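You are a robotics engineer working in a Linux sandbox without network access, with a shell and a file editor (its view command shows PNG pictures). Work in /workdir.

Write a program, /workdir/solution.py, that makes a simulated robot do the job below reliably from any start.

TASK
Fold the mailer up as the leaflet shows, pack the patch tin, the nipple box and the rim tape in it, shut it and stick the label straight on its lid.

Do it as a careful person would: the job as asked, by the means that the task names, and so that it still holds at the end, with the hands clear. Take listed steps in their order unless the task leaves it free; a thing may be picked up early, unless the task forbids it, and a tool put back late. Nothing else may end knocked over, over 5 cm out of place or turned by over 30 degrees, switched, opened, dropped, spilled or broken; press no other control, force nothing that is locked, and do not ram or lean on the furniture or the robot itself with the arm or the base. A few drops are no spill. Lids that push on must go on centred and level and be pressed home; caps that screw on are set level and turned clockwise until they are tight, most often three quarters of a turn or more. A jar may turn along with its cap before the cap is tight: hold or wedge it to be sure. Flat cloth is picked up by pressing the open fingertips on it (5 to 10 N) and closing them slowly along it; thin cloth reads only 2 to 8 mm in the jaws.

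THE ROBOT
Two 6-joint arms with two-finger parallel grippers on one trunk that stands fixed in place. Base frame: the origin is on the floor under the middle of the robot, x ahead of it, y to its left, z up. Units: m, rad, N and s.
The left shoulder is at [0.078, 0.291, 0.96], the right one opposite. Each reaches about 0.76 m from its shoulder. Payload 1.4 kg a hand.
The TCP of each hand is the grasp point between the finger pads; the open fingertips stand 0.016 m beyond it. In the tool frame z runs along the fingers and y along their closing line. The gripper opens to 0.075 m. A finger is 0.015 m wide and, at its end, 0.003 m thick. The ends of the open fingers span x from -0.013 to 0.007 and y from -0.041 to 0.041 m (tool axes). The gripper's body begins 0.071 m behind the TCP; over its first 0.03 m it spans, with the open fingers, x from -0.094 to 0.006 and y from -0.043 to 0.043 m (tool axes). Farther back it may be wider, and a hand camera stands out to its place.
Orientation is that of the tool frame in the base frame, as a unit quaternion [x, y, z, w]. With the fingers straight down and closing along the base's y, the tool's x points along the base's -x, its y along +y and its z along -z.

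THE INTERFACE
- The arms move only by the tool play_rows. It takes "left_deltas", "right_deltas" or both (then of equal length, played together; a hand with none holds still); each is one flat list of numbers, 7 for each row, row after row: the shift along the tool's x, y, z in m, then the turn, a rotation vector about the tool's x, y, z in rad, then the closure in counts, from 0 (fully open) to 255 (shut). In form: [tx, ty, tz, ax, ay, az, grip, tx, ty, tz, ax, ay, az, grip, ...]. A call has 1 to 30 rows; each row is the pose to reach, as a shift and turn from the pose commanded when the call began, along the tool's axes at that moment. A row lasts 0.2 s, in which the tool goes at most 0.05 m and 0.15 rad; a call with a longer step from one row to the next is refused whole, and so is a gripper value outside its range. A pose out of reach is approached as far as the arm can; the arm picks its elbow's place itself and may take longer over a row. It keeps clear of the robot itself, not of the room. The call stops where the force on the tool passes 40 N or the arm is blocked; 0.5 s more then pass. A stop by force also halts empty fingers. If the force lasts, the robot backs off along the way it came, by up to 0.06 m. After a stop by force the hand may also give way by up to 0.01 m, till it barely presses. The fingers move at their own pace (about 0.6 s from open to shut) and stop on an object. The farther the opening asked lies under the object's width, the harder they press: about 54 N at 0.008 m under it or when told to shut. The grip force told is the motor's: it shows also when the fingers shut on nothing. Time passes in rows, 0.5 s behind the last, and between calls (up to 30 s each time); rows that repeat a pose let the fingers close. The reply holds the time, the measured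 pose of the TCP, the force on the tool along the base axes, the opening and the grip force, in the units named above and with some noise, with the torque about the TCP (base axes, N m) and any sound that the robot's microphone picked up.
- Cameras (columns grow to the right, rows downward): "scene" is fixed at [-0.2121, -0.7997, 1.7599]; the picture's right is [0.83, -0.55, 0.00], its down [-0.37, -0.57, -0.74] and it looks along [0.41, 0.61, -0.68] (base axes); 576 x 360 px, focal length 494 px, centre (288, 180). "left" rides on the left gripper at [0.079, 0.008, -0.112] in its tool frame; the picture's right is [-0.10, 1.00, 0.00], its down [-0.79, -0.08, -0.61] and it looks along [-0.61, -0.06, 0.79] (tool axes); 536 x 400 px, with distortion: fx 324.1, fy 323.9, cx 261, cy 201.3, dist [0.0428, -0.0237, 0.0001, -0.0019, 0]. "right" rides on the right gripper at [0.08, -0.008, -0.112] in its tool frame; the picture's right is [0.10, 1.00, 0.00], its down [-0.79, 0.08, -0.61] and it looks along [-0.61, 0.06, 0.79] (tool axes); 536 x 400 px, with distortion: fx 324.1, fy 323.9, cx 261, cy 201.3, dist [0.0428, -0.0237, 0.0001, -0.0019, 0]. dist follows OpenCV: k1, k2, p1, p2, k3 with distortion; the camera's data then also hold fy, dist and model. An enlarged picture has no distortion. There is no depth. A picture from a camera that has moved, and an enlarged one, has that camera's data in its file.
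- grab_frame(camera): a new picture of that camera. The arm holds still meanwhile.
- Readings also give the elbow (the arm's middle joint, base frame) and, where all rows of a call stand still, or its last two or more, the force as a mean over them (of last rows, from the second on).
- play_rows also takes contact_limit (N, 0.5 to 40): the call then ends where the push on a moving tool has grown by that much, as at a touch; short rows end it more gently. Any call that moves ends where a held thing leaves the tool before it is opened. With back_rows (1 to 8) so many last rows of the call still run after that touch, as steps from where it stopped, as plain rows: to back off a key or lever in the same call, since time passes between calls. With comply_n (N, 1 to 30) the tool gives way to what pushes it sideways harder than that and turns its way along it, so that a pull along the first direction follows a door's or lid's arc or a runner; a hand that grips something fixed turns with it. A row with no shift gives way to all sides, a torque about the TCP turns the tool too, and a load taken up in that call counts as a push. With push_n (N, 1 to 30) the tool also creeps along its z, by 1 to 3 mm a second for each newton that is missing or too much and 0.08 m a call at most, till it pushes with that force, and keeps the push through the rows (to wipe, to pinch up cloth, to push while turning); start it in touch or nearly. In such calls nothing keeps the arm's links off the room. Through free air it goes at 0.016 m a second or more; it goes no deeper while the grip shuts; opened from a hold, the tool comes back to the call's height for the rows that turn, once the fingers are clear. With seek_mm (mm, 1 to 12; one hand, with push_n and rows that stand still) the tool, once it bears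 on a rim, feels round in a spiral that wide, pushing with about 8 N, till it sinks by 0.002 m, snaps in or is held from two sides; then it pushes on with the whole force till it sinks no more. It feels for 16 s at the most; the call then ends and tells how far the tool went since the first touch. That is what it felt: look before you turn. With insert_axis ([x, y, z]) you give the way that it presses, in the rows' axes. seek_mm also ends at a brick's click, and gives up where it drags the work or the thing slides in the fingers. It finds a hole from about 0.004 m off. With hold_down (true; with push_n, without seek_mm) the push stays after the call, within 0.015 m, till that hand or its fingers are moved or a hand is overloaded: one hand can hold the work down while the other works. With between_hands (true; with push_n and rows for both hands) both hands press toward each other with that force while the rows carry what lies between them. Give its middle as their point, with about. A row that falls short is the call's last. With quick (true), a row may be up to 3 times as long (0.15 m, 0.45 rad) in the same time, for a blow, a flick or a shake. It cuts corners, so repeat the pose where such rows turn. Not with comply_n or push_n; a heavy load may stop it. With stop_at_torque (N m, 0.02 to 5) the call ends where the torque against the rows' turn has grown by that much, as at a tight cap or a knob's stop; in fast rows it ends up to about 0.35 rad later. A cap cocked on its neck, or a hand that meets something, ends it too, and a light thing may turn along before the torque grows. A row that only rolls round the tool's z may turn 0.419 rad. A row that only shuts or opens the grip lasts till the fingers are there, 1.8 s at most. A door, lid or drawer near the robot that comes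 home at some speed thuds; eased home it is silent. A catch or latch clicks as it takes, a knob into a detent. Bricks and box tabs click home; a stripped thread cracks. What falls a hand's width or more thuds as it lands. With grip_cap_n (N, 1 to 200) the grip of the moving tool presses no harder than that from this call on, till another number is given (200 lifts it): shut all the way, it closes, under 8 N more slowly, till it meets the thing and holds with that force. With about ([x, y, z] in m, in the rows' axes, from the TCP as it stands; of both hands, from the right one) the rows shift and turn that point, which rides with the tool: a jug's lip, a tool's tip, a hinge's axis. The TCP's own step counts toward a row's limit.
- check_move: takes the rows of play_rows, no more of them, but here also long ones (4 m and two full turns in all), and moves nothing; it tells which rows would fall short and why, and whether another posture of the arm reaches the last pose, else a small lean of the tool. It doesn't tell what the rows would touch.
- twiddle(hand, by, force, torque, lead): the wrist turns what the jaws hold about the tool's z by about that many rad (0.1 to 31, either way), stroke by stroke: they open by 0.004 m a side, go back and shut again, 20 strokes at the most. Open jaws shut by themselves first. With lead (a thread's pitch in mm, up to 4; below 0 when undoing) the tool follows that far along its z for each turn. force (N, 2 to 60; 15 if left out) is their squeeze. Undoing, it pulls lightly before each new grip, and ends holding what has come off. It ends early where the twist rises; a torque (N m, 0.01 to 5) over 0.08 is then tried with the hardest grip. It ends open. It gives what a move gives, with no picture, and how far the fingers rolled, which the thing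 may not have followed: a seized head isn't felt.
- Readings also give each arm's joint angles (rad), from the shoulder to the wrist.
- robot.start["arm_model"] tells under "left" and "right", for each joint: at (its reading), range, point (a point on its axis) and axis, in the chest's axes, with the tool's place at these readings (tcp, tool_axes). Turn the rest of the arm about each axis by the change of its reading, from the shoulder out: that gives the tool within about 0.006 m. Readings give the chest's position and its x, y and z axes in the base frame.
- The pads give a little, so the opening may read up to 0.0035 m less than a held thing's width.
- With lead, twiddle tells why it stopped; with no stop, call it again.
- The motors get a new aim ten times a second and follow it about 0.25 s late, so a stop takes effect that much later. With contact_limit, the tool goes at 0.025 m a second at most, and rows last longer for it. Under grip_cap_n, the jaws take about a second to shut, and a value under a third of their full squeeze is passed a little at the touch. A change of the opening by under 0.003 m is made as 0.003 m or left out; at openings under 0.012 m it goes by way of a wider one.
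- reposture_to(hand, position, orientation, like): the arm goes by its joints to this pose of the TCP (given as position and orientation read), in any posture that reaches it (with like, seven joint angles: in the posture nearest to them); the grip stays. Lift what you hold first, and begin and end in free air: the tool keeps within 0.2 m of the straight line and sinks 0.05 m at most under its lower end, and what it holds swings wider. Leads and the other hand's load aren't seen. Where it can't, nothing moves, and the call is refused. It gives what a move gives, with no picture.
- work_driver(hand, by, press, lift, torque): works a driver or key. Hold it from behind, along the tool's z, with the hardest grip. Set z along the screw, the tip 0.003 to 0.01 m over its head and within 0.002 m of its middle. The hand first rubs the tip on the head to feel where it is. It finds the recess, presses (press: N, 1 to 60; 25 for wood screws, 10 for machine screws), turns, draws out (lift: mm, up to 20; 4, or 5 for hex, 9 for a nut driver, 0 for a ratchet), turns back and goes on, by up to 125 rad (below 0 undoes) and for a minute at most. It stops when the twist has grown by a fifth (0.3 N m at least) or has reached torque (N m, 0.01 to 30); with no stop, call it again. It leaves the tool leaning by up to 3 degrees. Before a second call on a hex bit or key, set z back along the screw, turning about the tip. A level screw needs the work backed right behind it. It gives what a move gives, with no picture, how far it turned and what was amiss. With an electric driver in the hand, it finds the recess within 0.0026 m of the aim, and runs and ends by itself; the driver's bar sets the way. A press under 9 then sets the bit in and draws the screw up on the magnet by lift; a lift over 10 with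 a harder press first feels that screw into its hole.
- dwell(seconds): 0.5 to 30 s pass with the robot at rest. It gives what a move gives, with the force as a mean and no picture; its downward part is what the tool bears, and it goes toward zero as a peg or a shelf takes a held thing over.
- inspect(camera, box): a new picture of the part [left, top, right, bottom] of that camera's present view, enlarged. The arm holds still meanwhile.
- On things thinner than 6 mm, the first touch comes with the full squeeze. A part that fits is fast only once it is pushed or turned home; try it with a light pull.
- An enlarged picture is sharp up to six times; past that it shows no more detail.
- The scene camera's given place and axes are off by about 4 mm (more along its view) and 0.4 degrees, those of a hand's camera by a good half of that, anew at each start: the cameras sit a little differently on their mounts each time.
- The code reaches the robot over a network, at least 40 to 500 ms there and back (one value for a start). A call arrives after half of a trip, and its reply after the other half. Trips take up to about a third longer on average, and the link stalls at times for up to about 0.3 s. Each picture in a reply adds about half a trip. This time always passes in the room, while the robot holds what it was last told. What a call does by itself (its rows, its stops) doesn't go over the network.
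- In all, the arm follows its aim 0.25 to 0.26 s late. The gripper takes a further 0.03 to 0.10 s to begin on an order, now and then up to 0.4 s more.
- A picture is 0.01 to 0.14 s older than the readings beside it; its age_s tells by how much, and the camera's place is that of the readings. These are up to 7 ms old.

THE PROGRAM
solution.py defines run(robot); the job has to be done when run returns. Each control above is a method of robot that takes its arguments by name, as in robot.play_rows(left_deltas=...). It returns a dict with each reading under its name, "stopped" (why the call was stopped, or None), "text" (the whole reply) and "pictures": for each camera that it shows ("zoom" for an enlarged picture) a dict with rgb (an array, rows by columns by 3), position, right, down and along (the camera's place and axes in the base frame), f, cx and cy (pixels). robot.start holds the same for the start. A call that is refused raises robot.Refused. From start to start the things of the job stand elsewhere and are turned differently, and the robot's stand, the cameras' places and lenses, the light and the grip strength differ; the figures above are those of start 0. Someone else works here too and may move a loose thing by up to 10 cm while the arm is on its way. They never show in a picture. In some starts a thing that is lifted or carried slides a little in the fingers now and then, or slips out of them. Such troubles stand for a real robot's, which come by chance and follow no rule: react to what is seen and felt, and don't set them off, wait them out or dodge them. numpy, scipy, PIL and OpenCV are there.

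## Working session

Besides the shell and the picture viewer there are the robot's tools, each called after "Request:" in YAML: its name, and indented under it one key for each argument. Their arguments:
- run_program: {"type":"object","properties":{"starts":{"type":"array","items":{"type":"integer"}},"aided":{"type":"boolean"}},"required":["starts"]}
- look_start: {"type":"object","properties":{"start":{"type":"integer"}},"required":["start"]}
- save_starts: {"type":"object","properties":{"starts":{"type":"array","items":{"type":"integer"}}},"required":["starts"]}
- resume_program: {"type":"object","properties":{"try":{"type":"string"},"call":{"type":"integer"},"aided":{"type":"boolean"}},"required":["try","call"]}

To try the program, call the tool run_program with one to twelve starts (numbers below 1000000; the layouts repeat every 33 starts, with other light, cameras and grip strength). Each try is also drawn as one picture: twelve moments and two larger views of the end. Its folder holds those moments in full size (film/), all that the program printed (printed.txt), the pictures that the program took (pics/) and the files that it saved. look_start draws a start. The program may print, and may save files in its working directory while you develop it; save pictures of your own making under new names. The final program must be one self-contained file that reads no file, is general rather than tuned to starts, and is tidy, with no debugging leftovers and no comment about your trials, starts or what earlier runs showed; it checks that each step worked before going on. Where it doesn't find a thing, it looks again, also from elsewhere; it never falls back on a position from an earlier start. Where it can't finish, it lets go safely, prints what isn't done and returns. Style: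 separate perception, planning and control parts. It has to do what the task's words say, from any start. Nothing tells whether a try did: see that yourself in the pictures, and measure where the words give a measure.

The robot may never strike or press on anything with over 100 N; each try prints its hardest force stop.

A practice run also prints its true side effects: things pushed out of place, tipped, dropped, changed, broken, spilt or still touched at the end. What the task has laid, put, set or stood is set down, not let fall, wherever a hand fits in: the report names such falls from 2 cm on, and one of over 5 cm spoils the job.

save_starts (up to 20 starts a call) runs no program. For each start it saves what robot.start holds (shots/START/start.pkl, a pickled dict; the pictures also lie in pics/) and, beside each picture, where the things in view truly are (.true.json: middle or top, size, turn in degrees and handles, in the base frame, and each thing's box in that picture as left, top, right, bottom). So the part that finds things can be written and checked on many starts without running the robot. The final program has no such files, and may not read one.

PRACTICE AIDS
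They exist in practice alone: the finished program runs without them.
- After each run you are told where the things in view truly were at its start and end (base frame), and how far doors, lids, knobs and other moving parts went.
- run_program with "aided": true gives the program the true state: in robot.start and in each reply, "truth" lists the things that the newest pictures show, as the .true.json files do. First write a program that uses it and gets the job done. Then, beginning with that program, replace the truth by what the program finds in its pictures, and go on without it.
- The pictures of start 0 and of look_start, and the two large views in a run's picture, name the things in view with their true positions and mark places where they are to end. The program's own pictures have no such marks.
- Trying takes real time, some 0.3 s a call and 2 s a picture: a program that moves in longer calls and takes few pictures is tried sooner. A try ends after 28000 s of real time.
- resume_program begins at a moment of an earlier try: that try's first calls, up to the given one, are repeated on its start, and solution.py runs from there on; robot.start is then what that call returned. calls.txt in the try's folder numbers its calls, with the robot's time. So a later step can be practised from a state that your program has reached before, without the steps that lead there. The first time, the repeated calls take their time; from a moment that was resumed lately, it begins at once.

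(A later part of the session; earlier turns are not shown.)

```bash
cd /workdir && cat p/f_see.py p/f_things.py p/g_eyes.py
```

```text
# ---------------------------------------------------------------- perception: pictures and the mailer's edges

class View:
    """A picture and its camera."""

    def __init__(self, picture):
        self.rgb = np.asarray(picture["rgb"])
        u, _, vt = np.linalg.svd(np.stack([picture["right"], picture["down"], picture["along"]], 1))
        self.T = pose(picture["position"], u @ vt)
        self.f = np.array([picture["f"], picture.get("fy", picture["f"])])
        self.centre = np.array([picture["cx"], picture["cy"]]) - 0.5
        self.dist = np.array(picture.get("dist", np.zeros(5)), float)
        self.size = np.array(self.rgb.shape[1::-1])
        red, _, blue = cv2.split(cv2.GaussianBlur(self.rgb.astype(np.float32), (0, 0), 0.7))
        self.tan, self.warmth = red - blue, (red - blue) / (red + 10)
        self.hidden = np.zeros(self.rgb.shape[:2], np.uint8)
        self.doubt = np.r_[[0.001] * 3, [0.003] * 3]

    def project(self, P, T=None):
        T = self.T if T is None else T
        Q = (P - T[:3, 3]) @ T[:3, :3]
        x, y = np.moveaxis(Q[..., :2] / np.maximum(Q[..., 2:], 1e-3), -1, 0)
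        k1, k2, p1, p2, k3 = self.dist
        r2 = np.minimum(x * x + y * y, 1.6)
        grow = 1 + r2 * (k1 + r2 * (k2 + r2 * k3))
        return vec(x * grow + 2 * p1 * x * y + p2 * (r2 + 2 * x * x), y * grow + p1 * (r2 + 2 * y * y) + 2 * p2 * x * y) * self.f + self.centre

    def rays(self, pixels):
        K = np.array([[self.f[0], 0, self.centre[0]], [0, self.f[1], self.centre[1]], [0, 0, 1]])
        flat = cv2.undistortPoints(np.reshape(pixels, (-1, 1, 2)).astype(float), K, self.dist)[:, 0]
        return (vec(*flat.T, 1) @ self.T[:3, :3].T).reshape(np.shape(pixels)[:-1] + (3,))

    def at_height(self, pixels, z):
        rays = self.rays(pixels)
        return self.T[:3, 3] + rays * (z - self.T[2, 3]) / rays[..., 2:]

    def cover(self, parts, spare):
        """A mask of where these convex things show."""
        mask = np.zeros_like(self.hidden)
        for part in parts:
            depth = (part - self.T[:3, 3]) @ self.T[:3, 2]
            if (depth > 0.02).sum() > 2:
                hull = cv2.convexHull(np.clip(self.project(part[depth > 0.02]), -4000, 4000).astype(np.int32))
                cv2.fillConvexPoly(mask, hull, 1)
                cv2.polylines(mask, [hull], True, 1, int(np.clip(2 * spare * self.f[0] / depth.max(), 1, 60)))
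        return mask

    def hide(self, parts, spare=0.004):
        """Marks where convex things stand in the way."""
        self.hidden |= self.cover(parts, spare)

    def shows(self, pixels):
        return ((pixels > 2) & (pixels < self.size - 3)).all(-1) & (sample(self.hidden, pixels, cv2.INTER_NEAREST) == 0)


def sample(image, pixels, how=cv2.INTER_LINEAR):
    count = int(np.prod(pixels.shape[:-1]))
    rows = np.zeros((count // 1024 + 1, 1024, 2), np.float32)
    rows.reshape(-1, 2)[:count] = np.clip(pixels.reshape(-1, 2), -1e4, 1e4)
    values = cv2.remap(image, rows, None, how, borderMode=cv2.BORDER_REPLICATE)
    return values.reshape((-1,) + image.shape[2:])[:count].reshape(pixels.shape[:-1] + image.shape[2:])


def trace_rims():
    """Samples of all panels' rims: panel, point and outward way in its frame, and the crease there (-1: a cut)."""
    names, rims = list(PANELS), []
    for index, (name, panel) in enumerate(PANELS.items()):
        points, ways = rim_points(panel.shape, 0.005)
        outward = ways[:, ::-1] * [1, -1]
        if name == "base":
            for flip in grid(SIDES, SIDES).T:
                slot = rim_points(SLOT * flip, 0.005)
                points, outward = np.vstack([points, slot[0]]), np.vstack([outward, slot[1][:, ::-1] * [1, -1] * flip.prod()])
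        points, outward, crease = panel.lift(points), panel.lift(outward), np.full(len(points), -1)
        for other, neighbour in PANELS.items():
            if other == panel.parent or neighbour.parent == name:
                beyond = apply(inv(neighbour.flat) @ panel.flat, points + 0.5 * MM * outward)[:, [0, 2]]
                crease[inside(neighbour.shape, beyond)] = CREASES.index(name if other == panel.parent else other)
        rims.append((np.full(len(points), names.index(name)), points, outward, crease))
    return [np.concatenate(column) for column in zip(*rims)]


def lineage(name):
    return [name] + lineage(PANELS[name].parent) if name != "base" else []


RIM_PANEL, RIM_POINT, RIM_OUTWARD, RIM_CREASE = trace_rims()
TURNS_WITH = np.array([[crease in lineage(name) for crease in CREASES] for name in PANELS])


class Edges:
    """The mailer's edges as a camera at T should see them."""

    def __init__(self, mailer, view, T, panels=None):
        frames = np.array(list(mailer.frames().values()))
        eye = place(inv(frames), T[:3, 3])
        folded = np.r_[[abs(mailer[name]) > 25 for name in CREASES], True]
        keep = folded[RIM_CREASE]
        if panels is not None:
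            keep &= np.isin(RIM_PANEL, panels)
        index = np.flatnonzero(keep)
        panel = RIM_PANEL[index]
        local = RIM_POINT[index] + EY * np.sign(eye[panel, 1:2]) * CARD / 2
        P, outward = place(frames[panel], local), place(frames[panel], local + MM * RIM_OUTWARD[index])
        along = place(frames[panel], local + MM * np.cross(EY, RIM_OUTWARD[index]))
        pixels = view.project(P, T)
        way = unit(view.project(along, T) - pixels)
        normal = way[:, ::-1] * [1, -1]
        spread = dot(normal, view.project(outward, T) - pixels)
        scale = view.f[0] * MM / norm(P - T[:3, 3])
        seen = view.shows(pixels) & ((P - T[:3, 3]) @ T[:3, 2] > 0.03) & (np.abs(spread) > 0.06 * scale)
        for i, other in enumerate(PANELS.values()):
            rel = apply(inv(frames[i]), outward)
            ray = unit(eye[i] - rel)
            for face in SIDES:
                reach = (face * CARD / 2 - rel[:, 1]) / np.where(np.abs(ray[:, 1]) < 1e-6, 1e-6, ray[:, 1])
                test = np.flatnonzero(seen & (panel != i) & (reach > 0.3 * MM) & (reach < norm(eye[i] - rel)))
                seen[test] = ~inside(other.shape, (rel + reach[:, None] * ray)[test][:, [0, 2]])
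        self.frames, self.panel, self.cut = frames, panel[seen], RIM_CREASE[index][seen] < 0
        self.P, self.pixels, self.normal, self.scale = P[seen], pixels[seen], (normal * np.sign(spread)[:, None])[seen], scale[seen]

    def strengths(self, view, offsets):
        """How much the picture looks like the card's end at these pixel offsets across each edge."""
        def across(image, step):
            return sample(image, self.pixels[:, None] + (offsets + step)[..., None] * self.normal[:, None])

        within, beyond = across(view.tan, -1), across(view.tan, 1)
        drop = (within - beyond) / (np.maximum(np.maximum(within, beyond), 0) + 25)
        shaded = np.clip((across(view.warmth, -1.5) / across(view.warmth, 1.5).clip(0.05) - 0.65) / 0.25, 0.3, 1)
        strength = np.maximum(drop, -drop * np.where(self.cut[:, None], shaded, 0.8)) * np.clip((within - 8) / 12, 0, 1)
        return strength * view.shows(self.pixels[:, None] + offsets[..., None] * self.normal[:, None])

    def match(self, view, reach):
        """The likeliest true place of each edge within reach (px), and a weight for it."""
        offsets = np.linspace(-1, 1, 2 * int(np.clip(2 * reach.max(initial=1), 6, 40)) + 1) * (reach[:, None] + 1)
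        strength = self.strengths(view, offsets)
        best = np.clip(np.argmax(strength * np.exp(-0.4 * (offsets / reach[:, None]) ** 2), 1), 1, offsets.shape[1] - 2)
        row = np.arange(len(best))
        a, b, c = (strength[row, best + k] for k in (-1, 0, 1))
        fine = np.clip(0.5 * (a - c) / (a - 2 * b + c - 1e-6), -1, 1) * (offsets[:, 1] - offsets[:, 0])
        return offsets[row, best] + fine, np.clip((b - 0.05) / 0.15, 0, 1) * np.where(self.cut, 1, 0.3)

    def score(self, view, slack):
        """How well the picture bears these edges out; each that is missing counts against them."""
        offsets = np.linspace(-1, 1, 7) * np.maximum(1, slack / MM * self.scale)[:, None]
        strength = self.strengths(view, offsets) * (1 - 0.3 * np.linspace(-1, 1, 7) ** 2)
        return float(((np.minimum(strength.max(1, initial=0), 0.3) - 0.08) * np.where(self.cut, 1, 0.5)).sum())


def moved(mailer, x):
    """The mailer shifted by x[:2], turned by x[2] and folded further by the rest (all angles in rad)."""
    T = shift(*x[:2]) @ mailer.T @ turn(EZ, np.degrees(x[2]))
    return Mailer(T, {name: mailer[name] + np.degrees(change) for name, change in zip(CREASES, x[3:])})


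class Fit:
    """Fits the mailer's pose and angles, and small errors of the cameras, to the edges in the views."""

    def __init__(self, guess, views, doubt, reaches=(6, 4, 3, 2, 1.5, 1.2, 1.2), cameras=None):
        count = 3 + len(CREASES)
        prior = 1 / np.concatenate([doubt] + [view.doubt for view in views]) ** 2
        x = np.zeros(len(prior))
        if cameras is not None:
            x[count:] = cameras
        for reach in reaches:
            mailer = moved(guess, x[:count])
            J, miss, weight, soft, panel = (np.concatenate(part) for part in zip(*[
                self.rows(mailer, view, x, count + 6 * i, reach) for i, view in enumerate(views)]))
            step = np.zeros(len(x))
            for _ in range(3):
                trust = weight / (1 + ((miss - J @ step) / soft) ** 2) ** 2
                self.information = (J.T * trust) @ J
                step = np.linalg.solve(self.information + np.diag(prior), J.T @ (trust * miss) - prior * x)
            x += step
        self.mailer, self.cameras = moved(guess, x[:count]), x[count:].reshape(-1, 6)
        self.doubt = np.sqrt(np.diag(np.linalg.inv(self.information + np.diag(prior))))[:count]
        good = (weight > 0) & (np.abs(miss - J @ step) < 1.5 * soft)
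        self.expected, self.found = (np.bincount(panel[which], minlength=len(PANELS)) for which in (slice(None), good))

    @staticmethod
    def rows(mailer, view, x, column, reach):
        T = view.T @ twist(x[column:column + 6])
        edges = Edges(mailer, view, T)
        P = edges.P
        miss, weight = edges.match(view, np.maximum(reach * edges.scale, 1.5))
        pull = np.stack([dot(view.project(P + 1e-5 * way, T) - edges.pixels, edges.normal) for way in np.eye(3)], 1) / 1e-5
        J = np.zeros((len(P), len(x)))
        J[:, :2], J[:, 2] = pull[:, :2], np.cross(P - mailer.T[:3, 3], pull)[:, 2]
        levers = np.cross(edges.frames[1:, :3, 2], P[:, None] - edges.frames[1:, :3, 3])
        J[:, 3:3 + len(CREASES)] = dot(levers, pull[:, None]) * TURNS_WITH[edges.panel]
        J[:, column:column + 6] = -np.c_[pull @ T[:3, :3], np.cross(P - T[:3, 3], pull) @ T[:3, :3]]
        noise = np.hypot(0.5, 0.6 * edges.scale)
        return J, miss, weight / noise ** 2, np.maximum(0.6, 0.55 * reach * edges.scale), edges.panel


def doubts(shift_by=1e-6, turn_by=1e-4, fold_by=1e-4, folds=None):
    """Standard doubt of the mailer's place (m), heading and angles (degrees), in the order that Fit takes."""
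    return np.r_[shift_by, shift_by, np.radians([turn_by] + [(folds or {}).get(name, fold_by) for name in CREASES])]


def likeliest_place(guess, views, span, swing):
    """The mailer at the place within this span (m) and swing (degrees) where blurred views bear its edges out best."""
    steps = np.arange(-span, span + 0.001, 0.008)
    x, y, angle = grid(steps, steps, np.arange(-swing, swing + 1, 3.0))
    places, total = shift(x, y) @ guess.T @ turn(EZ, angle), 0
    for view in views:
        edges = Edges(guess, view, view.T)
        some = np.flatnonzero(edges.cut)[::4]
        if len(some):
            soft = cv2.GaussianBlur(view.tan, (0, 0), 3 * np.median(edges.scale))
            pixels, step = view.project(apply(places @ inv(guess.T), edges.P[some])), 4 * (edges.normal * edges.scale[:, None])[some]
            within, beyond = sample(soft, pixels - step), sample(soft, pixels + step)
            total = total + (np.clip((within - beyond) / (np.maximum(within, beyond).clip(0) + 25), 0, 0.3) * view.shows(pixels)).sum(1)
    return guess.bent({}, places[np.argmax(total)])


class Track:
    """Finds the mailer's place in the views. `firm` gives the angles of the creases that are locked in place."""

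    def __init__(self, guess, views, firm):
        guess = guess.bent(firm)
        self.views, self.firm, self.doubt = views, firm, doubts(0.005, 2, 3, dict.fromkeys(firm, 0.5))
        self.fit = max((self.fitted(start) for start in (guess, likeliest_place(guess, views, 0.024, 9))), key=self.worth)
        if self.share(PANELS) < 0.5:
            self.fit = max(self.fit, self.fitted(likeliest_place(guess, views, 0.12, 45)), key=self.worth)

    def shape(self, worked):
        """The mailer with all its angles; `worked` are the creases whose angles were guessed only roughly."""
        for name in CREASES:
            if kind(name) != "top" and name not in self.firm and (name in worked or self.share([name]) < 0.45):
                self.scan(name, 0.5 if name in worked else 2.5)
        return self.fit.mailer.bent({name: np.clip(self.fit.mailer[name], *self.limits(name)) for name in CREASES} | self.firm)

    @staticmethod
    def limits(name):
        return -24 * (PANELS[name].parent != "base"), 92 if name == "lid" else 130

    def fitted(self, mailer):
        return Fit(mailer, self.views, self.doubt, (7, 5, 3, 2, 1.5, 1.2))

    def score(self, mailer, slack):
        return sum(Edges(mailer, view, view.T @ twist(error)).score(view, slack) for view, error in zip(self.views, self.fit.cameras))

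    def worth(self, fit):
        return sum(Edges(fit.mailer, view, view.T @ twist(error)).score(view, 0.0015) for view, error in zip(self.views, fit.cameras))

    def share(self, names):
        """How much of these panels' edges was found where it should be."""
        index = [list(PANELS).index(name) for name in names]
        return (self.fit.found[index].sum() + 5) / (self.fit.expected[index].sum() + 5)

    def scan(self, name, lead):
        """Tries a crease at all angles, and takes another one if that is better by the lead."""
        mailer, creases = self.fit.mailer, [name] + [("top", name[1])] * (kind(name) == "inner")
        angles = np.arange(-12, 100, 2.0) if len(creases) > 1 else np.arange(*self.limits(name), 4.0)
        shapes = [mailer.bent(dict.fromkeys(creases, angle)) for angle in angles]
        scores = np.array([self.score(shape, 0.003) for shape in shapes]) - 0.02 * np.abs(angles - mailer[name])
        for index in np.argsort(-scores)[:2]:
            if abs(angles[index] - self.fit.mailer[name]) > 3:
                other = self.fitted(shapes[index])
                if self.worth(other) > self.worth(self.fit) + lead + 0.02 * (abs(angles[index] - mailer[name]) - abs(self.fit.mailer[name] - mailer[name])):
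                    self.fit = other


def sight_blank(view, blank, rough):
    """A camera's pose in the flat blank's frame and the root of that measurement's weight, or None."""
    view.doubt = np.r_[[0.02] * 3, [0.06] * 3]
    leads = grid((-0.05, 0, 0.05), (-0.05, 0, 0.05)).T if rough else [(0, 0)]
    fits = [Fit(blank, [view], doubts(), (20, 14, 9, 6, 4, 2.5, 1.5, 1.2), np.r_[0, 0, 0, lead, 0]) for lead in leads]
    fit = max(fits, key=lambda fit: fit.found.sum())
    if fit.found.sum() < max(60, 0.5 * fit.expected.sum()):
        return None
    spread = 2 * np.linalg.inv(fit.information[-6:, -6:] + np.eye(6)) + np.diag([0.0003 ** 2] * 3 + [0.0012 ** 2] * 3)
    return inv(blank.T) @ view.T @ twist(fit.cameras[0]), np.linalg.cholesky(np.linalg.inv(spread)).T


# The corners of the open fingers that stand out most in a hand's own picture (tool frame).
TIP_CORNERS = np.array([[5.7, 38.75, 15.5], [5.7, -38.75, 15.5]]) * MM


def sight_fingertips(view, mount):
    """Pixels of the open fingertips; nan where one does not stand out from its background."""
    tips = []
    for guess in view.project(TIP_CORNERS, mount):
        pixels = guess + np.stack(np.meshgrid(np.arange(-22, 22, 0.25), np.arange(-22, 30, 0.25)), -1)
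        light = cv2.GaussianBlur(sample(view.rgb.max(2).astype(np.float32), pixels), (0, 0), 2)
        dark, bright = np.percentile(light[-20:], 10), np.percentile(light[:100], 30)
        _, labels = cv2.connectedComponents((light < (dark + bright) / 2).astype(np.uint8))
        finger = pixels[labels == np.bincount(labels[-1], labels[-1] > 0).argmax()]
        top = finger[finger[:, 1] < finger[:, 1].min() + 3]
        sharp = bright > 2 * dark + 15 and np.ptp(top[:, 0]) < 9 and top[:, 1].min() > guess[1] - 20
        tips.append([top[:, 0].mean(), top[:, 1].min()] if sharp else [np.nan, np.nan])
    return np.array(tips)


def find_blank(view):
    """The rough pose of the flat blank in a wide view."""
    cell, low = 0.006, np.array([-0.15, -0.75])
    points = vec(*np.meshgrid(low[0] + cell * np.arange(220), low[1] + cell * np.arange(250), indexing="ij"), TABLE + CARD)
    pixels = view.project(points)
    r, g, b = np.moveaxis(sample(view.rgb, pixels).astype(np.float32) + 8, -1, 0)
    known = view.shows(pixels) & (np.maximum(r, g) > 70)
    warmth = (r - b) / r
    split = np.mean(np.percentile(warmth[known], (30, 93)))
    card = (np.clip((warmth - split) / 0.06, -1, 1) * known).astype(np.float32)
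    cells = vec(*np.meshgrid(*[cell * np.arange(-57, 58)] * 2, indexing="ij"), 0)
    blank = np.any([inside(panel.shape, apply(inv(panel.flat), cells)[..., [0, 2]]) for panel in PANELS.values()], 0).astype(np.uint8)
    ring = cv2.dilate(blank, np.ones((7, 7))) - blank
    pattern = (blank / blank.sum() - ring / ring.sum()).astype(np.float32)
    found = []
    for angle in np.arange(0, 360, 3.0):
        fit = cv2.matchTemplate(card, cv2.warpAffine(pattern, cv2.getRotationMatrix2D((57, 57), angle, 1), (115, 115)), cv2.TM_CCORR)
        _, score, _, (j, i) = cv2.minMaxLoc(fit)
        found.append((score, shift(*(low + cell * np.array([i + 57, j + 57])), TABLE + CARD / 2) @ turn(EZ, angle)))
    return max(found, key=lambda pair: pair[0])[1]


def adjust(arms, sightings, fingertips, blank):
    """Fits the arms' errors and the blank's place to the sightings of the blank and of the fingertips."""
    n = len(ERROR_MEAN)

    def placed(x):
        return shift(*x[:2]) @ blank @ turn(EZ, np.degrees(x[2]))

    def misses(x):
        out = [x[-3:] / 0.05]
        for i, arm in enumerate(arms):
            errors = x[i * n:(i + 1) * n]
            out.append((errors - arm.usual_errors()) / ERROR_SPREAD)
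            if sightings[arm]:
                views, seen, weights = zip(*sightings[arm])
                cameras = arm.camera(np.array([view.q for view in views]), errors)
                out.append((np.array(weights) @ untwist(inv(placed(x[-3:]) @ np.array(seen)) @ cameras)[..., None]).ravel())
                tips = views[0].project(TIP_CORNERS, arm.mount @ twist(errors[6:12]))
                out.append(np.nan_to_num(tips - fingertips[arm]).ravel() / 0.6)
        return np.concatenate(out)

    x, left_over = settle(misses, np.r_[arms[0].errors, arms[1].errors, 0, 0, 0], 3.0)
    for i, arm in enumerate(arms):
        arm.errors = x[i * n:(i + 1) * n]
    MISFIT[0] = np.sqrt(np.mean(left_over ** 2))  # dev
    return placed(x[-3:])



# ---------------------------------------------------------------- perception: the other things

LIGHT, YELLOW, GREEN, BLUE = np.array([(1, 1, 1), (1.5, 1.5, -3), (-1.5, 3, -1.5), (-3, 0, 3)]) / 3


class Pattern:
    """How a thing's flat top looks. Each mark is an outline (mm), a colour that is stronger within it than around it,
    and the contrast at which it counts in full. `period` is the turn after which the pattern looks the same."""

    def __init__(self, height, marks, period=360, where=None):
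        rims = [rim_points(outline * MM, np.clip(cv2.arcLength(outline.astype(np.float32), True) / 22, 6, 12) * MM) for outline, _, _ in marks]
        points, ways = (np.vstack(part) for part in zip(*rims))
        kept = where(points) if where else slice(None)
        self.marks = np.repeat(np.eye(len(marks)), [len(rim[0]) for rim in rims], 0)[kept]
        self.colours = self.marks @ [colour / contrast for _, colour, contrast in marks]
        self.points, self.outward = vec(*points[kept].T, 0), vec(ways[kept, 1], -ways[kept, 0], 0)
        self.height, self.period, self.radius = height, period, norm(self.points).max()

    def score(self, views, T, width=0.0012):
        """How well the views bear the pattern out at each pose, 1 at best. Colours are taken `width` either side of the lines."""
        total, count = np.zeros((2, len(T), self.marks.shape[1]))
        pairs = np.vstack([self.points - width * self.outward, self.points + width * self.outward])
        for view in views:
            distance = np.median(norm(T[:, :3, 3] - view.T[:3, 3]))
            soft = cv2.GaussianBlur(view.rgb.astype(np.float32), (0, 0), max(0.5, 0.45 * width * view.f[0] / distance))
            near = np.flatnonzero((np.abs(view.project(T[:, :3, 3]) - view.size / 2) < 0.6 * view.size).all(1))
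            for part in np.array_split(near, len(near) // 4000 + 1):
                pixels = view.project(apply(T[part], pairs)).reshape(len(part), 2, len(self.points), 2)
                (within, beyond), seen = np.moveaxis(sample(soft, pixels), 1, 0), view.shows(pixels).all(1)
                contrast = dot(within - beyond, self.colours) / ((within + beyond) @ LIGHT + 30)
                total[part] += (np.tanh(contrast) * seen) @ self.marks
                count[part] += seen @ self.marks
        scores = total / np.maximum(count, 0.75 * self.marks.sum(0))
        return (scores.mean(1) + scores.min(1)) / 2

    def find(self, views, places, like=None):
        """The pattern's likeliest level pose at or near these points, which lie up to a quarter of its radius apart, and its score.
        `like` is a pose that is known to be turned about the same way."""
        step = self.radius / 4
        turns = np.arange(0, max(self.period, 1), 20.0) if like is None else heading(like) + np.array([-20, 0, 20])
        T = (pose(places)[:, None] @ turn(EZ, turns)).reshape(-1, 4, 4)
        for kept in (40, 12, 4, 1, 1):
            T = T[np.argsort(-self.score(views, T, np.clip(0.6 * step, 0.0012, 0.009)))[:kept]]
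            step /= 2.2
            x, y, angle = grid(*[np.arange(-2, 3) * step] * 2, np.degrees(np.arange(-2, 3) * step / self.radius) if self.period else [0])
            T = (T[:, None] @ shift(x, y) @ turn(EZ, angle)).reshape(-1, 4, 4)
        scores = self.score(views, T)
        return T[scores.argmax()], scores.max()

    def area(self, middle, span):
        """Places for `find` within a span (in x and y) of a point."""
        step = self.radius / 4
        return vec(*middle[:2], self.height) + grid(*[np.arange(-int(half / step), int(half / step) + 1) * step for half in np.broadcast_to(span, 2)], [0]).T


CIRCLE = vec(cosd(np.arange(0, 360, 20)), sind(np.arange(0, 360, 20))) / 2
PRINT, BARCODE = SQUARE * (49, 15) + (0, 7.5), SQUARE * (67, 18) + (0, -24)
SURE = 0.48


def laid_label(height, raised):
    """The label on the tan lid at this height; without its front row and one side, if that side's corner is raised."""
    flat = (lambda P: (raised * P[:, 0] < THIRD[0] / 2) & (P[:, 1] > -THIRD[1] / 2 - 0.003)) if raised else None
    return Pattern(height, [(SQUARE * LABEL / MM, LIGHT, 0.15), (SQUARE * LABEL / MM, BLUE, 0.12)], where=flat)


PATTERNS = {
    "rim tape": Pattern(TABLE + 0.02, [(CIRCLE * 52.6, YELLOW, 0.25), (CIRCLE * 32, -YELLOW, 0.25)], 0),
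    "nipple box": Pattern(TABLE + 0.021, [(SQUARE * (58, 40), LIGHT, 0.15), (PRINT, -LIGHT, 0.15), (PRINT, BLUE, 0.06)]),
    "patch tin": Pattern(TABLE + 0.02, [(SQUARE * (70, 42), GREEN, 0.15), (SQUARE * (55, 16) + (0, 7.5), LIGHT, 0.15)]),
    "label": Pattern(TABLE + 0.075, [(SQUARE * LABEL / MM, LIGHT, 0.2), (BARCODE, -LIGHT, 0.08)])}


def find_driver(views):
    """The foot of the blue driver that stands upright on the bench, or None if no view shows it."""
    feet = grid(np.arange(0.2, 0.7, 0.004), np.arange(-0.75, 0.75, 0.004), [TABLE]).T
    handle, votes = feet[:, None] + np.linspace(0.075, 0.115, 5)[:, None] * EZ, 0
    for view in views:
        pixels = view.project(handle)
        red, green, blue = np.moveaxis(sample(cv2.GaussianBlur(view.rgb.astype(np.float32), (0, 0), 1.5), pixels), -1, 0)
        votes = votes + (np.clip((blue - (red + green) / 2) / (blue + 20) / 0.15 - 1, -0.3, 1) * view.shows(pixels)).mean(1)
    best = (votes > 0.9 * votes.max()) & (norm(feet - feet[votes.argmax()]) < 0.04)
    print("driver", feet[best].mean(0) * 1000, votes.max())  # dev
    return feet[best].mean(0) if votes.max() > 0.45 else None

class Eyes:
    """Takes pictures and gives each its camera's true pose and a mask of the arms."""

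    def __init__(self, rig):
        self.rig = rig
        self.wide = View(rig.robot.start["pictures"]["scene"])
        self.scene_error = np.eye(4)
        self.scene_doubt = np.r_[0.004, 0.004, 0.008, [0.007] * 3]
        for arm in rig.arms:
            view = View(rig.robot.start["pictures"].get(arm.side) or self.grab(arm.side))
            arm.mount = inv(arm.linkage.forward(arm.q)[0]) @ view.T

    def grab(self, camera):
        return self.rig.robot.grab_frame(camera=camera)["pictures"][camera]

    def zoom(self, camera, pixels, size):
        """An enlarged picture of the part around these pixels."""
        low, high = pixels.min(0), pixels.max(0)
        half = size * np.clip(((high - low) / size).max() / 2, 0.085, 0.5)
        middle = np.clip((low + high) / 2, half, size - half)
        box = [int(round(value)) for value in (*(middle - half), *(middle + half))]
        return self.rig.robot.inspect(camera=camera, box=box)["pictures"]["zoom"]

    def scene(self, points=None, spare=0.02):
        """The scene camera's picture, enlarged round the points if there are any."""
        if points is None:
            view = View(self.grab("scene"))
        else:
            around = (points[:, None] + spare * np.vstack([np.eye(3), -np.eye(3)])).reshape(-1, 3)
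            view = View(self.zoom("scene", self.wide.project(around, self.scene_error @ self.wide.T), self.wide.size))
        view.T, view.doubt = self.scene_error @ view.T, self.scene_doubt
        for arm in self.rig.arms:
            view.hide(arm_parts(arm, arm.q, arm.width), 0.008)
        return view

    def correct_scene(self, view, error):
        """Takes note of by how much the scene camera was off in this view."""
        self.scene_error = view.T @ twist(error) @ inv(view.T) @ self.scene_error
        self.scene_doubt = np.full(6, 0.0003)

    def hand(self, arm):
        view, other = View(self.grab(arm.side)), self.rig.other(arm)
        view.q = arm.linkage.inverse(view.T @ inv(arm.mount))
        view.T = arm.camera(view.q)
        view.hide([apply(arm.true(view.q), part) for part in hand_parts(arm.width)[:5]])
        view.hide(arm_parts(other, other.q, other.width), 0.008)
        return view
```

```bash
cd /workdir && cat p/h_plan.py && sed -n 1,300p p/i_strokes.py
```

```text
# ---------------------------------------------------------------- planning

MIDDLE = grid(np.linspace(0.22, 0.72, 9), np.linspace(-0.3, 0.35, 11), [TABLE]).T


def leaning(lean, toward, roll):
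    """Tool orientations whose wrist leans from the vertical toward a heading, with the camera's side toward another."""
    up = vec(sind(lean) * cosd(toward), sind(lean) * sind(toward), cosd(lean))
    tilt = rot(unit(np.cross(EZ, up)) * np.radians(lean)[..., None])
    return tilt @ axes(-EZ, vec(cosd(roll), sind(roll), 0))


def hiding(arm, T, eye, points):
    """The share of the points that the arm hides from the eye, for each of its poses."""
    starts, ends = arm.linkage.bones(arm.solve(T))
    spine = np.concatenate([np.linspace(starts, ends, 5, axis=2).reshape(len(T), -1, 3), apply(T, grid((-0.05, 0.03), [0], (-0.1, -0.04)).T)], 1)
    return (norm(np.cross(spine[:, :, None] - eye, unit(points - eye))) < 0.055).any(1).mean(1)


def rest_pose(arm, eye, points):
    """A pose high up on the arm's own side in which it hides the least of these points from the eye."""
    x, y, lean = grid((0.2, 0.26, 0.32), (0.2, 0.3, 0.4, 0.5), (0, 30))
    z, home = 0.99 + lean * 0.002, np.degrees(np.arctan2(arm.linkage.foot[1] - y * arm.sign, arm.linkage.foot[0] - x))
    T = pose(vec(x, y * arm.sign, z), leaning(lean, home, home))
    return T[np.argmin(hiding(arm, T, eye, points) + 9 * (arm.linkage.room(arm.solve(T)) < 0.08) + 0.2 * norm(vec(x - 0.24, y - 0.36, z - 0.99)))]


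def watch_pose(space, arm, eye, mailer, other):
    """A pose at the mailer's side from which the hand sees it, out of the way of the other hand and of the eye."""
    x, y, z, lean, roll = grid((-0.15, -0.1, -0.05, 0), (0.19, 0.23, 0.27), (0.17, 0.21, 0.25), (0, 12, 24, 36), (-20, 0, 20))
    away, middle = np.degrees(np.arctan2(arm.sign * y, x - 0.01)), place(mailer.T, [0, 0.01, 0.05])
    T = pose(mailer.T[:3, 3] + vec(x, arm.sign * y, z), leaning(lean, away, away + roll))
    points, sight = mailer.points()[::4], place(inv(T), middle) - arm.mount[:3, 3]
    tight = np.maximum(0.025 - space.margin(arm, T, OPEN, np.vstack([space.fixed(), points]), other=other), 0)
    cost = 3 * hiding(arm, T, eye, points[::4]) + 3 * norm(unit(sight) - unit([-0.43, 0, 0.9])) + norm(sight) + np.abs(x + 0.07)
    return T[np.argmin(cost + 100 * tight + 10 * (0.13 - arm.sign * T[:, 1, 3]).clip(0))]


def viewpoints(arm, target, distances, aside=30):
    """Hand poses from which its camera looks down at the target, and sees it so many degrees aside of the tool's z."""
    lean, toward, roll, distance = grid((10, 25, 40, 55), np.arange(0, 360, 30), np.arange(0, 360, 30), distances)
    R = leaning(lean, toward, roll)
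    sight = R @ vec(-sind(aside), 0, cosd(aside))
    return pose(target - sight * distance[:, None] - R @ arm.mount[:3, 3], R)[sight[:, 2] < -0.72]


def overlook_pose(space, arm, target, slant, points, other):
    """A pose from which a hand looks down at the target; `slant` is the wished level part of its line of sight."""
    T = viewpoints(arm, target, (0.23, 0.28, 0.33), 23)
    sight = target - place(T, arm.mount[:3, 3])
    tight = (0.03 - space.margin(arm, T, OPEN, points, other=other, spare=0.015)).clip(0)
    return T[np.argmin(100 * tight + norm(unit(sight)[:, :2] - slant) + norm(sight) + 0.08 * np.abs(arm.solve(T) - arm.aim_q).max(1))]


def scout_pose(space, arm, target, points, other):
    """A high pose, not far out, from which a hand sees a strip of the table from its front to its back."""
    T = viewpoints(arm, target, (0.34, 0.39, 0.44), 21)
    hand = apply(T, np.vstack(hand_parts(OPEN)))
    T = T[(hand[..., 2].min(1) > TABLE + 0.18) & (hand[..., 0].max(1) < 0.57) & (np.abs(hand[..., 1]).max(1) < 0.48)]
    T = T[space.margin(arm, T, OPEN, points, other=other, spare=0.015) > 0.03]
    sight = unit(target - place(T, arm.mount[:3, 3]))
    return T[np.argmin(norm(sight[:, :2]) + 0.6 * np.abs(T[:, 1, 1]) + 0.08 * np.abs(arm.solve(T) - arm.aim_q).max(1))]


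def survey_poses(space, arm, blank, other, count):
    """Poses as unlike as may be from which a hand sees the flat blank, in the order of a short tour."""
    T = viewpoints(arm, place(blank, [0, 0.03, 0]), (0.27, 0.33))
    hand = apply(T, np.vstack(hand_parts(OPEN)))
    T = T[(hand[..., 2].min(1) > space.table + 0.11) & (hand[..., 0].max(1) < 0.64)]
    T = T[space.margin(arm, T, OPEN, space.fixed(), other=other) > 0.025]
    q = arm.solve(T)
    apart = norm((q[:, None] - q[None]) * [1, 1, 1, 1.2, 1.5, 0.6])
    chosen = [int(norm(q - arm.aim_q).argmin())]
    while len(chosen) < count:
        chosen.append(int(apart[chosen].min(0).argmax()))
    tours = [[chosen[0], *order] for order in itertools.permutations(chosen[1:])]
    return T[min(tours, key=lambda tour: np.abs(np.diff(q[tour + chosen[:1]], axis=0)).max(1).sum())]


class Strokes:
    """Candidates for one piece of work by one hand: the same stations, each with its stage of the work,
    the opening and the mailer's shape there, but with other hand poses."""

    def __init__(self, touched, cost=0.0):
        self.touched, self.cost = touched, cost
        self.stations = []

    def add(self, stage, T, opening, shape):
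        self.stations.append((stage, T, opening, shape))

    def clearances(self, space, arm, other, floor):
        """Each candidate's least clearance; one that falls under the floor is not followed further."""
        least = np.where(self.cost + np.zeros(len(self.stations[0][1])) < 1, 1.0, -1.0)
        for _, T, opening, shape in self.stations[::4] + self.stations[2::4] + self.stations[1::2]:
            alive = least > floor
            least[~alive] -= 0.001
            if alive.any():
                touched, card = shape.parted(self.touched)
                points = np.vstack([space.fixed(), card[card[:, 2] > space.table + 0.005]])
                least[alive] = np.minimum(least[alive], space.margin(arm, T[alive], opening, points, touched, other))
        return least


class Stroke:
    """The candidate that was picked."""

    def __init__(self, arm, strokes, index, room, worth):
        self.arm, self.room, self.worth, self.panel, self.hold = arm, room, worth, strokes.touched[0], None
        self.stages, poses, self.openings, self.shapes = zip(*strokes.stations)
        self.poses = np.array([T[index] for T in poses])

    def __getitem__(self, stage):
        return self.poses[[name == stage for name in self.stages]]

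    def shapes_in(self, stage):
        return [shape for name, shape in zip(self.stages, self.shapes) if name == stage]

    def opening(self, stage):
        return self.openings[self.stages.index(stage)]

    def swept(self, *stages):
        """Points that the arm passes, in these stages or in all."""
        stations = zip(self.stages, self.arm.solve(self.poses), self.openings)
        return thinned(np.vstack([arm_points(self.arm, q, opening) for name, q, opening in stations if name in (stages or [name])]), 0.02)


def search(space, arm, make, bounds, other=None):
    """The stroke with the most room for its cost that `make` gives for values within the bounds.
    `other` are the points that the other arm takes up, if it is at work."""
    low, high = np.array(bounds, float).T
    x, floor = RANDOM.uniform(low, high, (700, len(low))), -0.004
    for spread in (0.12, 0.06, 0.03, 0.0):
        strokes = make(*x.T)
        room = strokes.clearances(space, arm, other, floor)
        worth = np.minimum(room, 0.016) - strokes.cost + np.minimum(room - 0.006, 0) * 3
        order = np.argsort(-worth)
        stroke, floor = Stroke(arm, strokes, order[0], room[order[0]], worth[order[0]]), max(floor, min(room[order[:6]].min() - 0.002, 0.006))
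        stroke.x, stroke.strokes, stroke.index = x[order[0]], strokes, order[0]  # dev
        if room.max() < -0.045:
            break
        x = x[np.tile(order[:6], 20)]
        x[6:] = np.clip(x[6:] + spread * (high - low) * RANDOM.normal(size=x[6:].shape), low, high)
    return stroke


def course(mailer, *changes, step=12):
    """The shapes on the mailer's way through the changes of its angles."""
    shapes = [mailer]
    for change in changes:
        start = shapes[-1]
        count = int(np.ceil(max(abs(value - start[name]) for name, value in change.items()) / step))
        shapes += [start.bent({name: start[name] + (value - start[name]) * k / count for name, value in change.items()})
                   for k in range(1, count + 1)]
    return shapes


def thinned(points, cell):
    return points[np.unique(np.round(points / cell).astype(int), axis=0, return_index=True)[1]]


def clasp(x, z, slant, flip):
    """The tool in a panel's frame, with the tips at (x, z) on both faces; it comes in over the free end,
    slanted toward the panel's z by so many degrees. The sign of `flip` tells which way round it is."""
    back = vec(cosd(slant), 0, sind(slant))
    R = axes(-back, np.where(flip < 0, -1, 1)[..., None] * np.cross(back, EY))
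    return pose(vec(x, 0, z) - R @ TIP, R)


def prod(x, y, tilt, aside, z, slant, flip):
    """The tool in a crease's frame, closing across the crease. A point at the fingers' ends, `aside` of their middle,
    is at (x, y, z), and the tool stands like a panel that is folded by `tilt`."""
    return shift(x, y, 0) @ turn(EZ, tilt) @ shift(5.5 * MM * np.abs(sind(slant)), -aside, 0) @ clasp(0, z, slant, flip)


def tilted(mailer, right, back, roll):
    """Tool orientations that lean by so many degrees to the mailer's right and back."""
    return mailer.T[:3, :3] @ leaning(np.hypot(right, back), np.degrees(np.arctan2(back, right)), roll)


def free_edge(name):
    return 69 * MM if kind(name) == "inner" else PANELS[name].length


def pinches(mailer, name, lift, z, slant, flip):
    """One fingertip stands by the crease of a lying panel, the other at its free edge, and the hand rolls over the first."""
    length = free_edge(name) * cosd(mailer[name])
    span = min(OPEN, length + 3 * MM)
    level, C = 90 - np.degrees(CARD / span), mailer.crease(name)
    strokes = Strokes([name], np.abs(slant) * 0.0004 + np.abs(z) * 0.02 + (name == "front") * (np.abs(z) < 0.026))
    stations = [("in", 0.006, 0.02 + free_edge(name) * sind(mailer[name] + 12), 0)]
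    stations += [("roll", 0, 0, roll) for roll in np.linspace(0, lift, 5)] + [("out", 0.006, 0.04, lift)]
    for stage, x, y, roll in stations:
        T = C @ prod(length - span + x, CARD / 2 + y, level + roll, span / 2, z, slant, flip)
        strokes.add(stage, T, span, mailer.bent({name: mailer[name] + roll}))
    return strokes


def turnings(mailer, name, ahead, there, back, along, slant, flip, depth=0.022):
    """The jaws go over a panel's cut edge (so far along it), shut, lead the card through the shapes `there` and `back`,
    and leave. They come in turned `ahead` of the panel, so that its edge lies on one finger and its face under the other."""
    index = np.flatnonzero((RIM_PANEL == list(PANELS).index(name)) & (RIM_CREASE < 0))
    index = index[(along * (len(index) - 1)).astype(int)]
    rim, outward, way = RIM_POINT[index][:, [0, 2]], RIM_OUTWARD[index][:, [0, 2]], vec(cosd(slant), sind(slant))
    tips = rim - depth * way
    pad = [tips + up * way + across * way[:, ::-1] * [1, -1] for up in (-0.004, 0.6 * depth) for across in (-0.008, 0.008)]
    good = (dot(way, outward) > 0.45) & inside(PANELS[name].shape, np.array(pad)).all(0) & (tips[:, 0] > 0.018)
    strokes, grip, edge = Strokes([name], 1.0 * ~good), clasp(*tips.T, slant, flip), rim[:, 0]
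    opening = 0.018 + depth * np.tan(np.radians(abs(ahead))) if ahead else 0.03
    T = mailer.frame(name) @ shift(edge) @ turn(EZ, ahead) @ shift(-edge, (edge - tips[:, 0]) * np.tan(np.radians(ahead)) / 2) @ grip
    strokes.add("in", T @ shift(z=-depth - 0.015), opening, mailer)
    strokes.add("over", T, opening, mailer)
    for stage, shape in [("there", shape) for shape in there] + [("back", shape) for shape in back]:
        T = shape.frame(name) @ grip
        strokes.add(stage, T, CARD, shape)
    strokes.add("open", T, 0.036, shape)
    strokes.add("out", T @ shift(z=-depth - 0.015), 0.036, shape)
    return strokes


def against(F, outline, T, opening=0.0):
    """The poses T, shifted square to a panel till a finger just touches its outer face;
    also the fingers' points in the panel's frame, with a height of -1 where they are beside it."""
    up, side, share = grid(np.arange(0, 0.06, 0.004), SIDES, (0, 0.5, 1))
    across = side * (opening / 2 + 0.003 + np.maximum(0.17 * up, 0.33 * up - 0.0045))
    local = apply(inv(F) @ T, vec(0.0065 - share * (0.011 + up), across, TIP[2] - up))
    local[..., 1] = np.where(inside(outline, local[..., [0, 2]]), local[..., 1], -1)
    depth = np.maximum(local[..., 1].max(-1), -0.003) + CARD / 2
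    return pose(-depth[:, None] * F[..., :3, 1]) @ T, local - (depth[:, None, None] - CARD / 2) * EY


def sweeps(shapes, name, reaches, z, *leans, foot=None):
    """The shut fingers go behind a panel, push on its outer face through the shapes and let it spring back.
    The leans are the tool's (to the right, to the back, roll) at first, and their change on the way. Where it leans over
    the panel, the fingers bear on the free edge. Where the panel stands on a wall that could give way, they slide down
    to that wall's `foot`, which draws the wall shut."""
    first, change, length = np.array(leans[:3]), np.array(leans[3:]), PANELS[name].length
    strokes = Strokes([name], norm(change.T) * 0.00003 + (name == "front") * ((np.abs(z) < 0.026) + np.abs(first[0]) * 0.00005))
    stations = [("there", *pair) for pair in zip(np.linspace(0, 1, len(shapes)), shapes)]
    stations += [("back", *station[1:]) for station in stations[-2::-1] if station[2][name] > sprung(shapes[-1][name]) - 22]
    for stage, share, shape in stations:
        F, R, reach = shape.frame(name), tilted(shape, *(first + share * change)), np.interp(share, (0, 0.6, 1), reaches)
        back = -np.array([R[..., 2], R[..., 2] + R[..., 0]]) @ F[:3, :3]
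        ahead, slope = np.degrees(np.arctan2(back[..., 1], back[..., 0])).clip(0) * (foot is None)
        strokes.cost = strokes.cost + 0.00003 * np.maximum(ahead, slope) + (ahead > 70) + (slope > 80)
        if foot is not None:
            height = np.interp(shape[name], (0, 65, 125), (0.012, 0.02, 0.004)) if stage == "there" else 0.005
            z = foot - np.sign(foot) * (height + np.abs(R[:, 2, :2]) @ [0.0055, 0.003])
        F = F @ shift(length) @ turn(EZ, ahead) @ shift(-length)
        T, fingers = against(F, PANELS[name].shape, pose(place(F, vec(reach, 0, z)) - R @ TIP, R))
        if foot is not None and stage == "there":
            above = np.abs(fingers[..., 2] - z[:, None])
            lever = np.where(fingers[..., 1] > -0.002 - 0.1 * above, above / fingers[..., 0].clip(0.005), 0).max(1)
            strokes.cost = strokes.cost + 0.02 * (lever * max(-cosd(shape[name]), 0.4) - 0.25).clip(0)
        if not share:
            under = pose(-0.009 * F[:, :3, 1]) @ T
            strokes.cost = strokes.cost + 2 * (TABLE + 0.005 - apply(under, np.vstack(hand_parts(0.0)[:2]))[..., 2].min(-1)).clip(0)
            strokes.add("in", pose((length - reach + 0.012) * F[:, :3, 0]) @ under, 0.0, shape)
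            strokes.add("under", under, 0.0, shape)
        strokes.add(stage, T, 0.0, shape)
    return strokes


def rolled(side, outer, over):
    """The angles of a side wall whose top and inner wall are bent over by so much together."""
    return {("outer", side): outer, ("top", side): over / 2, ("inner", side): over / 2}


def tipped(mailer, side, angle=7):
    """The mailer raised at one side, about the other side's lower edge."""
    edge = shift(-side * PANELS["base"].length)
    changes = {("outer", -side): max(angle, mailer["outer", -side]), ("outer", side): -3}
    return mailer.bent(changes, mailer.T @ edge @ turn(EY, -side * angle) @ inv(edge))


def outer_face(mailer, C, name, reach):
    """Where a panel's outer face is, so far from its crease, in the cross-section that a crease's frame C has."""
    return place(inv(C) @ mailer.frame(name), [reach, -CARD / 2, 0])[:2]


def rolls(mailer, side, whole, low, z, slant, flip):
    """The shut fingers go under the side panel and raise it by its inner wall. On the way they open, so that the outer finger
    takes the outer wall over. In a whole roll the inner one then bends the inner wall down, and both close the two walls on
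    each other. A side panel that lies on the table is first raised by tipping the mailer."""
    name, C = ("inner", side), mailer.crease(("outer", side))
    cost = np.abs(slant) * 0.0001 + np.abs(z) * 0.05 + (low - 40) * 0.0004
    strokes = Strokes([name] + [(part, side) for part in ("top", "outer", "front ear", "back ear")], cost)
    raised, bent = mailer["outer", side], min(mailer["top", side] + mailer[name], 115)

    def add(stage, corner, tilt, opening, shape, thickness=0.0):
        strokes.add(stage, C @ prod(*corner, tilt, opening / 2 + thickness, z, slant, flip), opening, shape)

    def face(shape, reach):
        return outer_face(shape, C, name, reach)

    def span(shape, corner, tilt):
        """The opening at which the outer finger meets the outer wall, if the wall is between the jaws."""
        wall = np.array([outer_face(shape, C, ("outer", side), reach) for reach in np.arange(0.074, 0, -0.002)]) - corner
        within = wall @ vec(cosd(tilt), sind(tilt)) > 0
        return (wall @ vec(sind(tilt), -cosd(tilt)))[within].max() if within.sum() > 4 else OPEN

    if raised < 25:
        start = tipped(mailer, side) if face(mailer, free_edge(name))[1] < 0.025 else mailer
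        edge = face(start, free_edge(name))
        add("in", (edge[0] + 0.012, 0.008), 52, 0.0, start, 0.003)
        add("under", (edge[0] - 0.3 * edge[1] - 0.012, 0.008), 52, 0.0, start, 0.003)
    for outer, over in ((14, 8), (22, 20), (33, 32), (42, 58), (52, 76), (66, 80), (80, 80), (88, 80)):
        over = max(over, min(bent, 156 - outer))
        shape, share = mailer.bent(rolled(side, outer, over)), np.interp(outer, (22, 48), (0, 1))
        tilt, way = 52 + share * (low - 52), max(outer + over, 62)
        corner = face(shape, free_edge(name)) - np.interp(outer, (33, 52, 66, 88), (0.036, 0.042, 0.042, 0.036)) * vec(cosd(way), sind(way))
        opening = min(OPEN * share, span(shape, corner, tilt))
        if outer > min(raised, 50) - 15:
            if not strokes.stations:
                opening = min(OPEN * share, opening + 0.015)
                add("in", corner + 0.045 * vec(cosd(tilt), sind(tilt)), tilt, opening, mailer)
            add("lift" if outer < 20 else "over", corner, tilt, opening, shape, 0.003 * (way < 135))
    if not whole:
        for _, T, opening, shape in strokes.stations[-2:-7:-1]:
            strokes.add("out", T, opening, shape)
        strokes.add("out", T @ shift(z=-0.04), opening, mailer.bent(rolled(side, 50, 40)))
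        return strokes
    for over, reach, tilt in ((95, 0.035, 54), (115, 0.037, 64), (135, 0.042, 72), (147, 0.051, 82), (154, 0.06, 89), (178, 0.045, 90)):
        shape = mailer.bent(rolled(side, 90, max(over, bent)))
        corner = face(shape, reach)
        add("bend" if over < 170 else "high", corner, tilt, (CARD / 2 - corner[0]) / sind(tilt), shape)
    add("home", face(shape, 0.061), 90, 0.012, shape)
    add("clear", (-0.02, 0.088), 90, 0.03, shape)
    for stage, height in (("top", 0.088), ("top", 0.074), ("out", 0.12)):
        add(stage, (-0.007, height), 90, 0.0, shape)
    return strokes


def crimps(mailer, name, z, slant, flip, angle=160):
    """The open jaws come from the side, behind a wing. One finger pushes it forward and over, till the other stands
    behind the lid; then they close the wing on the lid as far as the angle."""
    C, strokes = mailer.crease(name), Strokes([name, "lid", "flap"], np.abs(z) * 0.1)
    for fold in [mailer[name] - 12] + [fold for fold in (60, 82, 104, 124, 143, angle) if fold > mailer[name]]:
        x, y = outer_face(mailer.bent({name: fold}), C, name, 0.043)
        opening = y + CARD / 2 + np.interp(fold, (40, 104, 130), (0.025, 0.007, 0))
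        T = C @ prod(x, y, 0, opening / 2 + 0.003 * (fold < 90), z, slant, flip)
        if not strokes.stations:
            strokes.add("in", T @ shift(z=-0.04), opening, mailer)
        strokes.add("over", T, opening, mailer.bent({name: max(fold, mailer[name])}))
    strokes.add("out", T @ shift(z=-0.085), 0.058, mailer.bent({name: sprung(angle) - 3}))
    return strokes


def tucks(mailer, z, slant, flip):
    """One fingertip leads the creased flap down and the lid with it, till the other comes to bear on the lid. Together they
    take the flap in behind the front wall. Then the first lets go and the second pushes the lid shut."""
    C, strokes = mailer.crease("lid"), Strokes(["lid", "flap"], np.abs(z) * 0.2 + np.abs(slant) * 0.0002)
    for lid, flap, tilt in ((0, 0, 0), (12, 68, 0), (20, 84, 0), (27, 100, -3), (33, 117, -5), (49, 117, 11), (65, 117, 27)):
        shape = mailer.bent({"lid": max(lid, mailer["lid"]), "flap": max(flap, mailer["flap"])})
        corner, normal = outer_face(shape, C, "flap", 0.04), vec(-sind(shape["lid"]), cosd(shape["lid"]))
        tilt += max(0, shape["lid"] - max(lid, 30))
        opening = min(0.06, (normal @ corner + CARD / 2) / cosd(shape["lid"] - tilt) + 0.0004 * (117 - flap))
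        T = C @ prod(*corner, tilt, opening / 2, z, slant, flip)
        if not lid:
            strokes.add("in", shift(z=0.03) @ T, opening, mailer)
        strokes.add("over" if flap < 100 else "pinch", T, opening, shape)
    reach = (corner + opening * vec(sind(tilt), -cosd(tilt))) @ vec(cosd(lid), sind(lid))
    for lid, flap, tilt, opening in ((67, 104, 14, 0.054), (70, 102, 5, 0.068), (80, 96, 0, 0.068), (90, 90, 0, 0.068)):
        shape = mailer.bent({"lid": lid, "flap": flap})
        T = C @ prod(*outer_face(shape, C, "lid", reach), tilt, -opening / 2, z, slant, flip)
        strokes.add("shut", T, opening, shape)
    strokes.add("out", shift(z=0.04) @ T, opening, shape)
    return strokes


def carries(mailer, spare, goal, spins, spin, along, slant, lean, tilt):
    """The jaws take a spare across its sides, turned by one of the `spins` from its x, and set it down at the goal, where they
    close along x and the hand leans toward -y. They may lean aside as they take it, and tilt it on an edge as they set it down."""
    spin = spin if spare.round else np.array(spins)[(spin / 360 * len(spins)).astype(int) % len(spins)]
    width = np.where(spin % 180 == 0, *spare.size[:2])
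    R = axes(vec(0, sind(slant), -cosd(slant)), -EY)
    height = 0.004 + 0.0055 * sind(slant) + width / 2 * np.abs(sind(lean))
    grip, wide = shift(z=height) @ pose(vec(0, along, 0) - R @ TIP, R), min(OPEN, spare.size[1 if spins == (90, 270) else 0] + 0.018)
```

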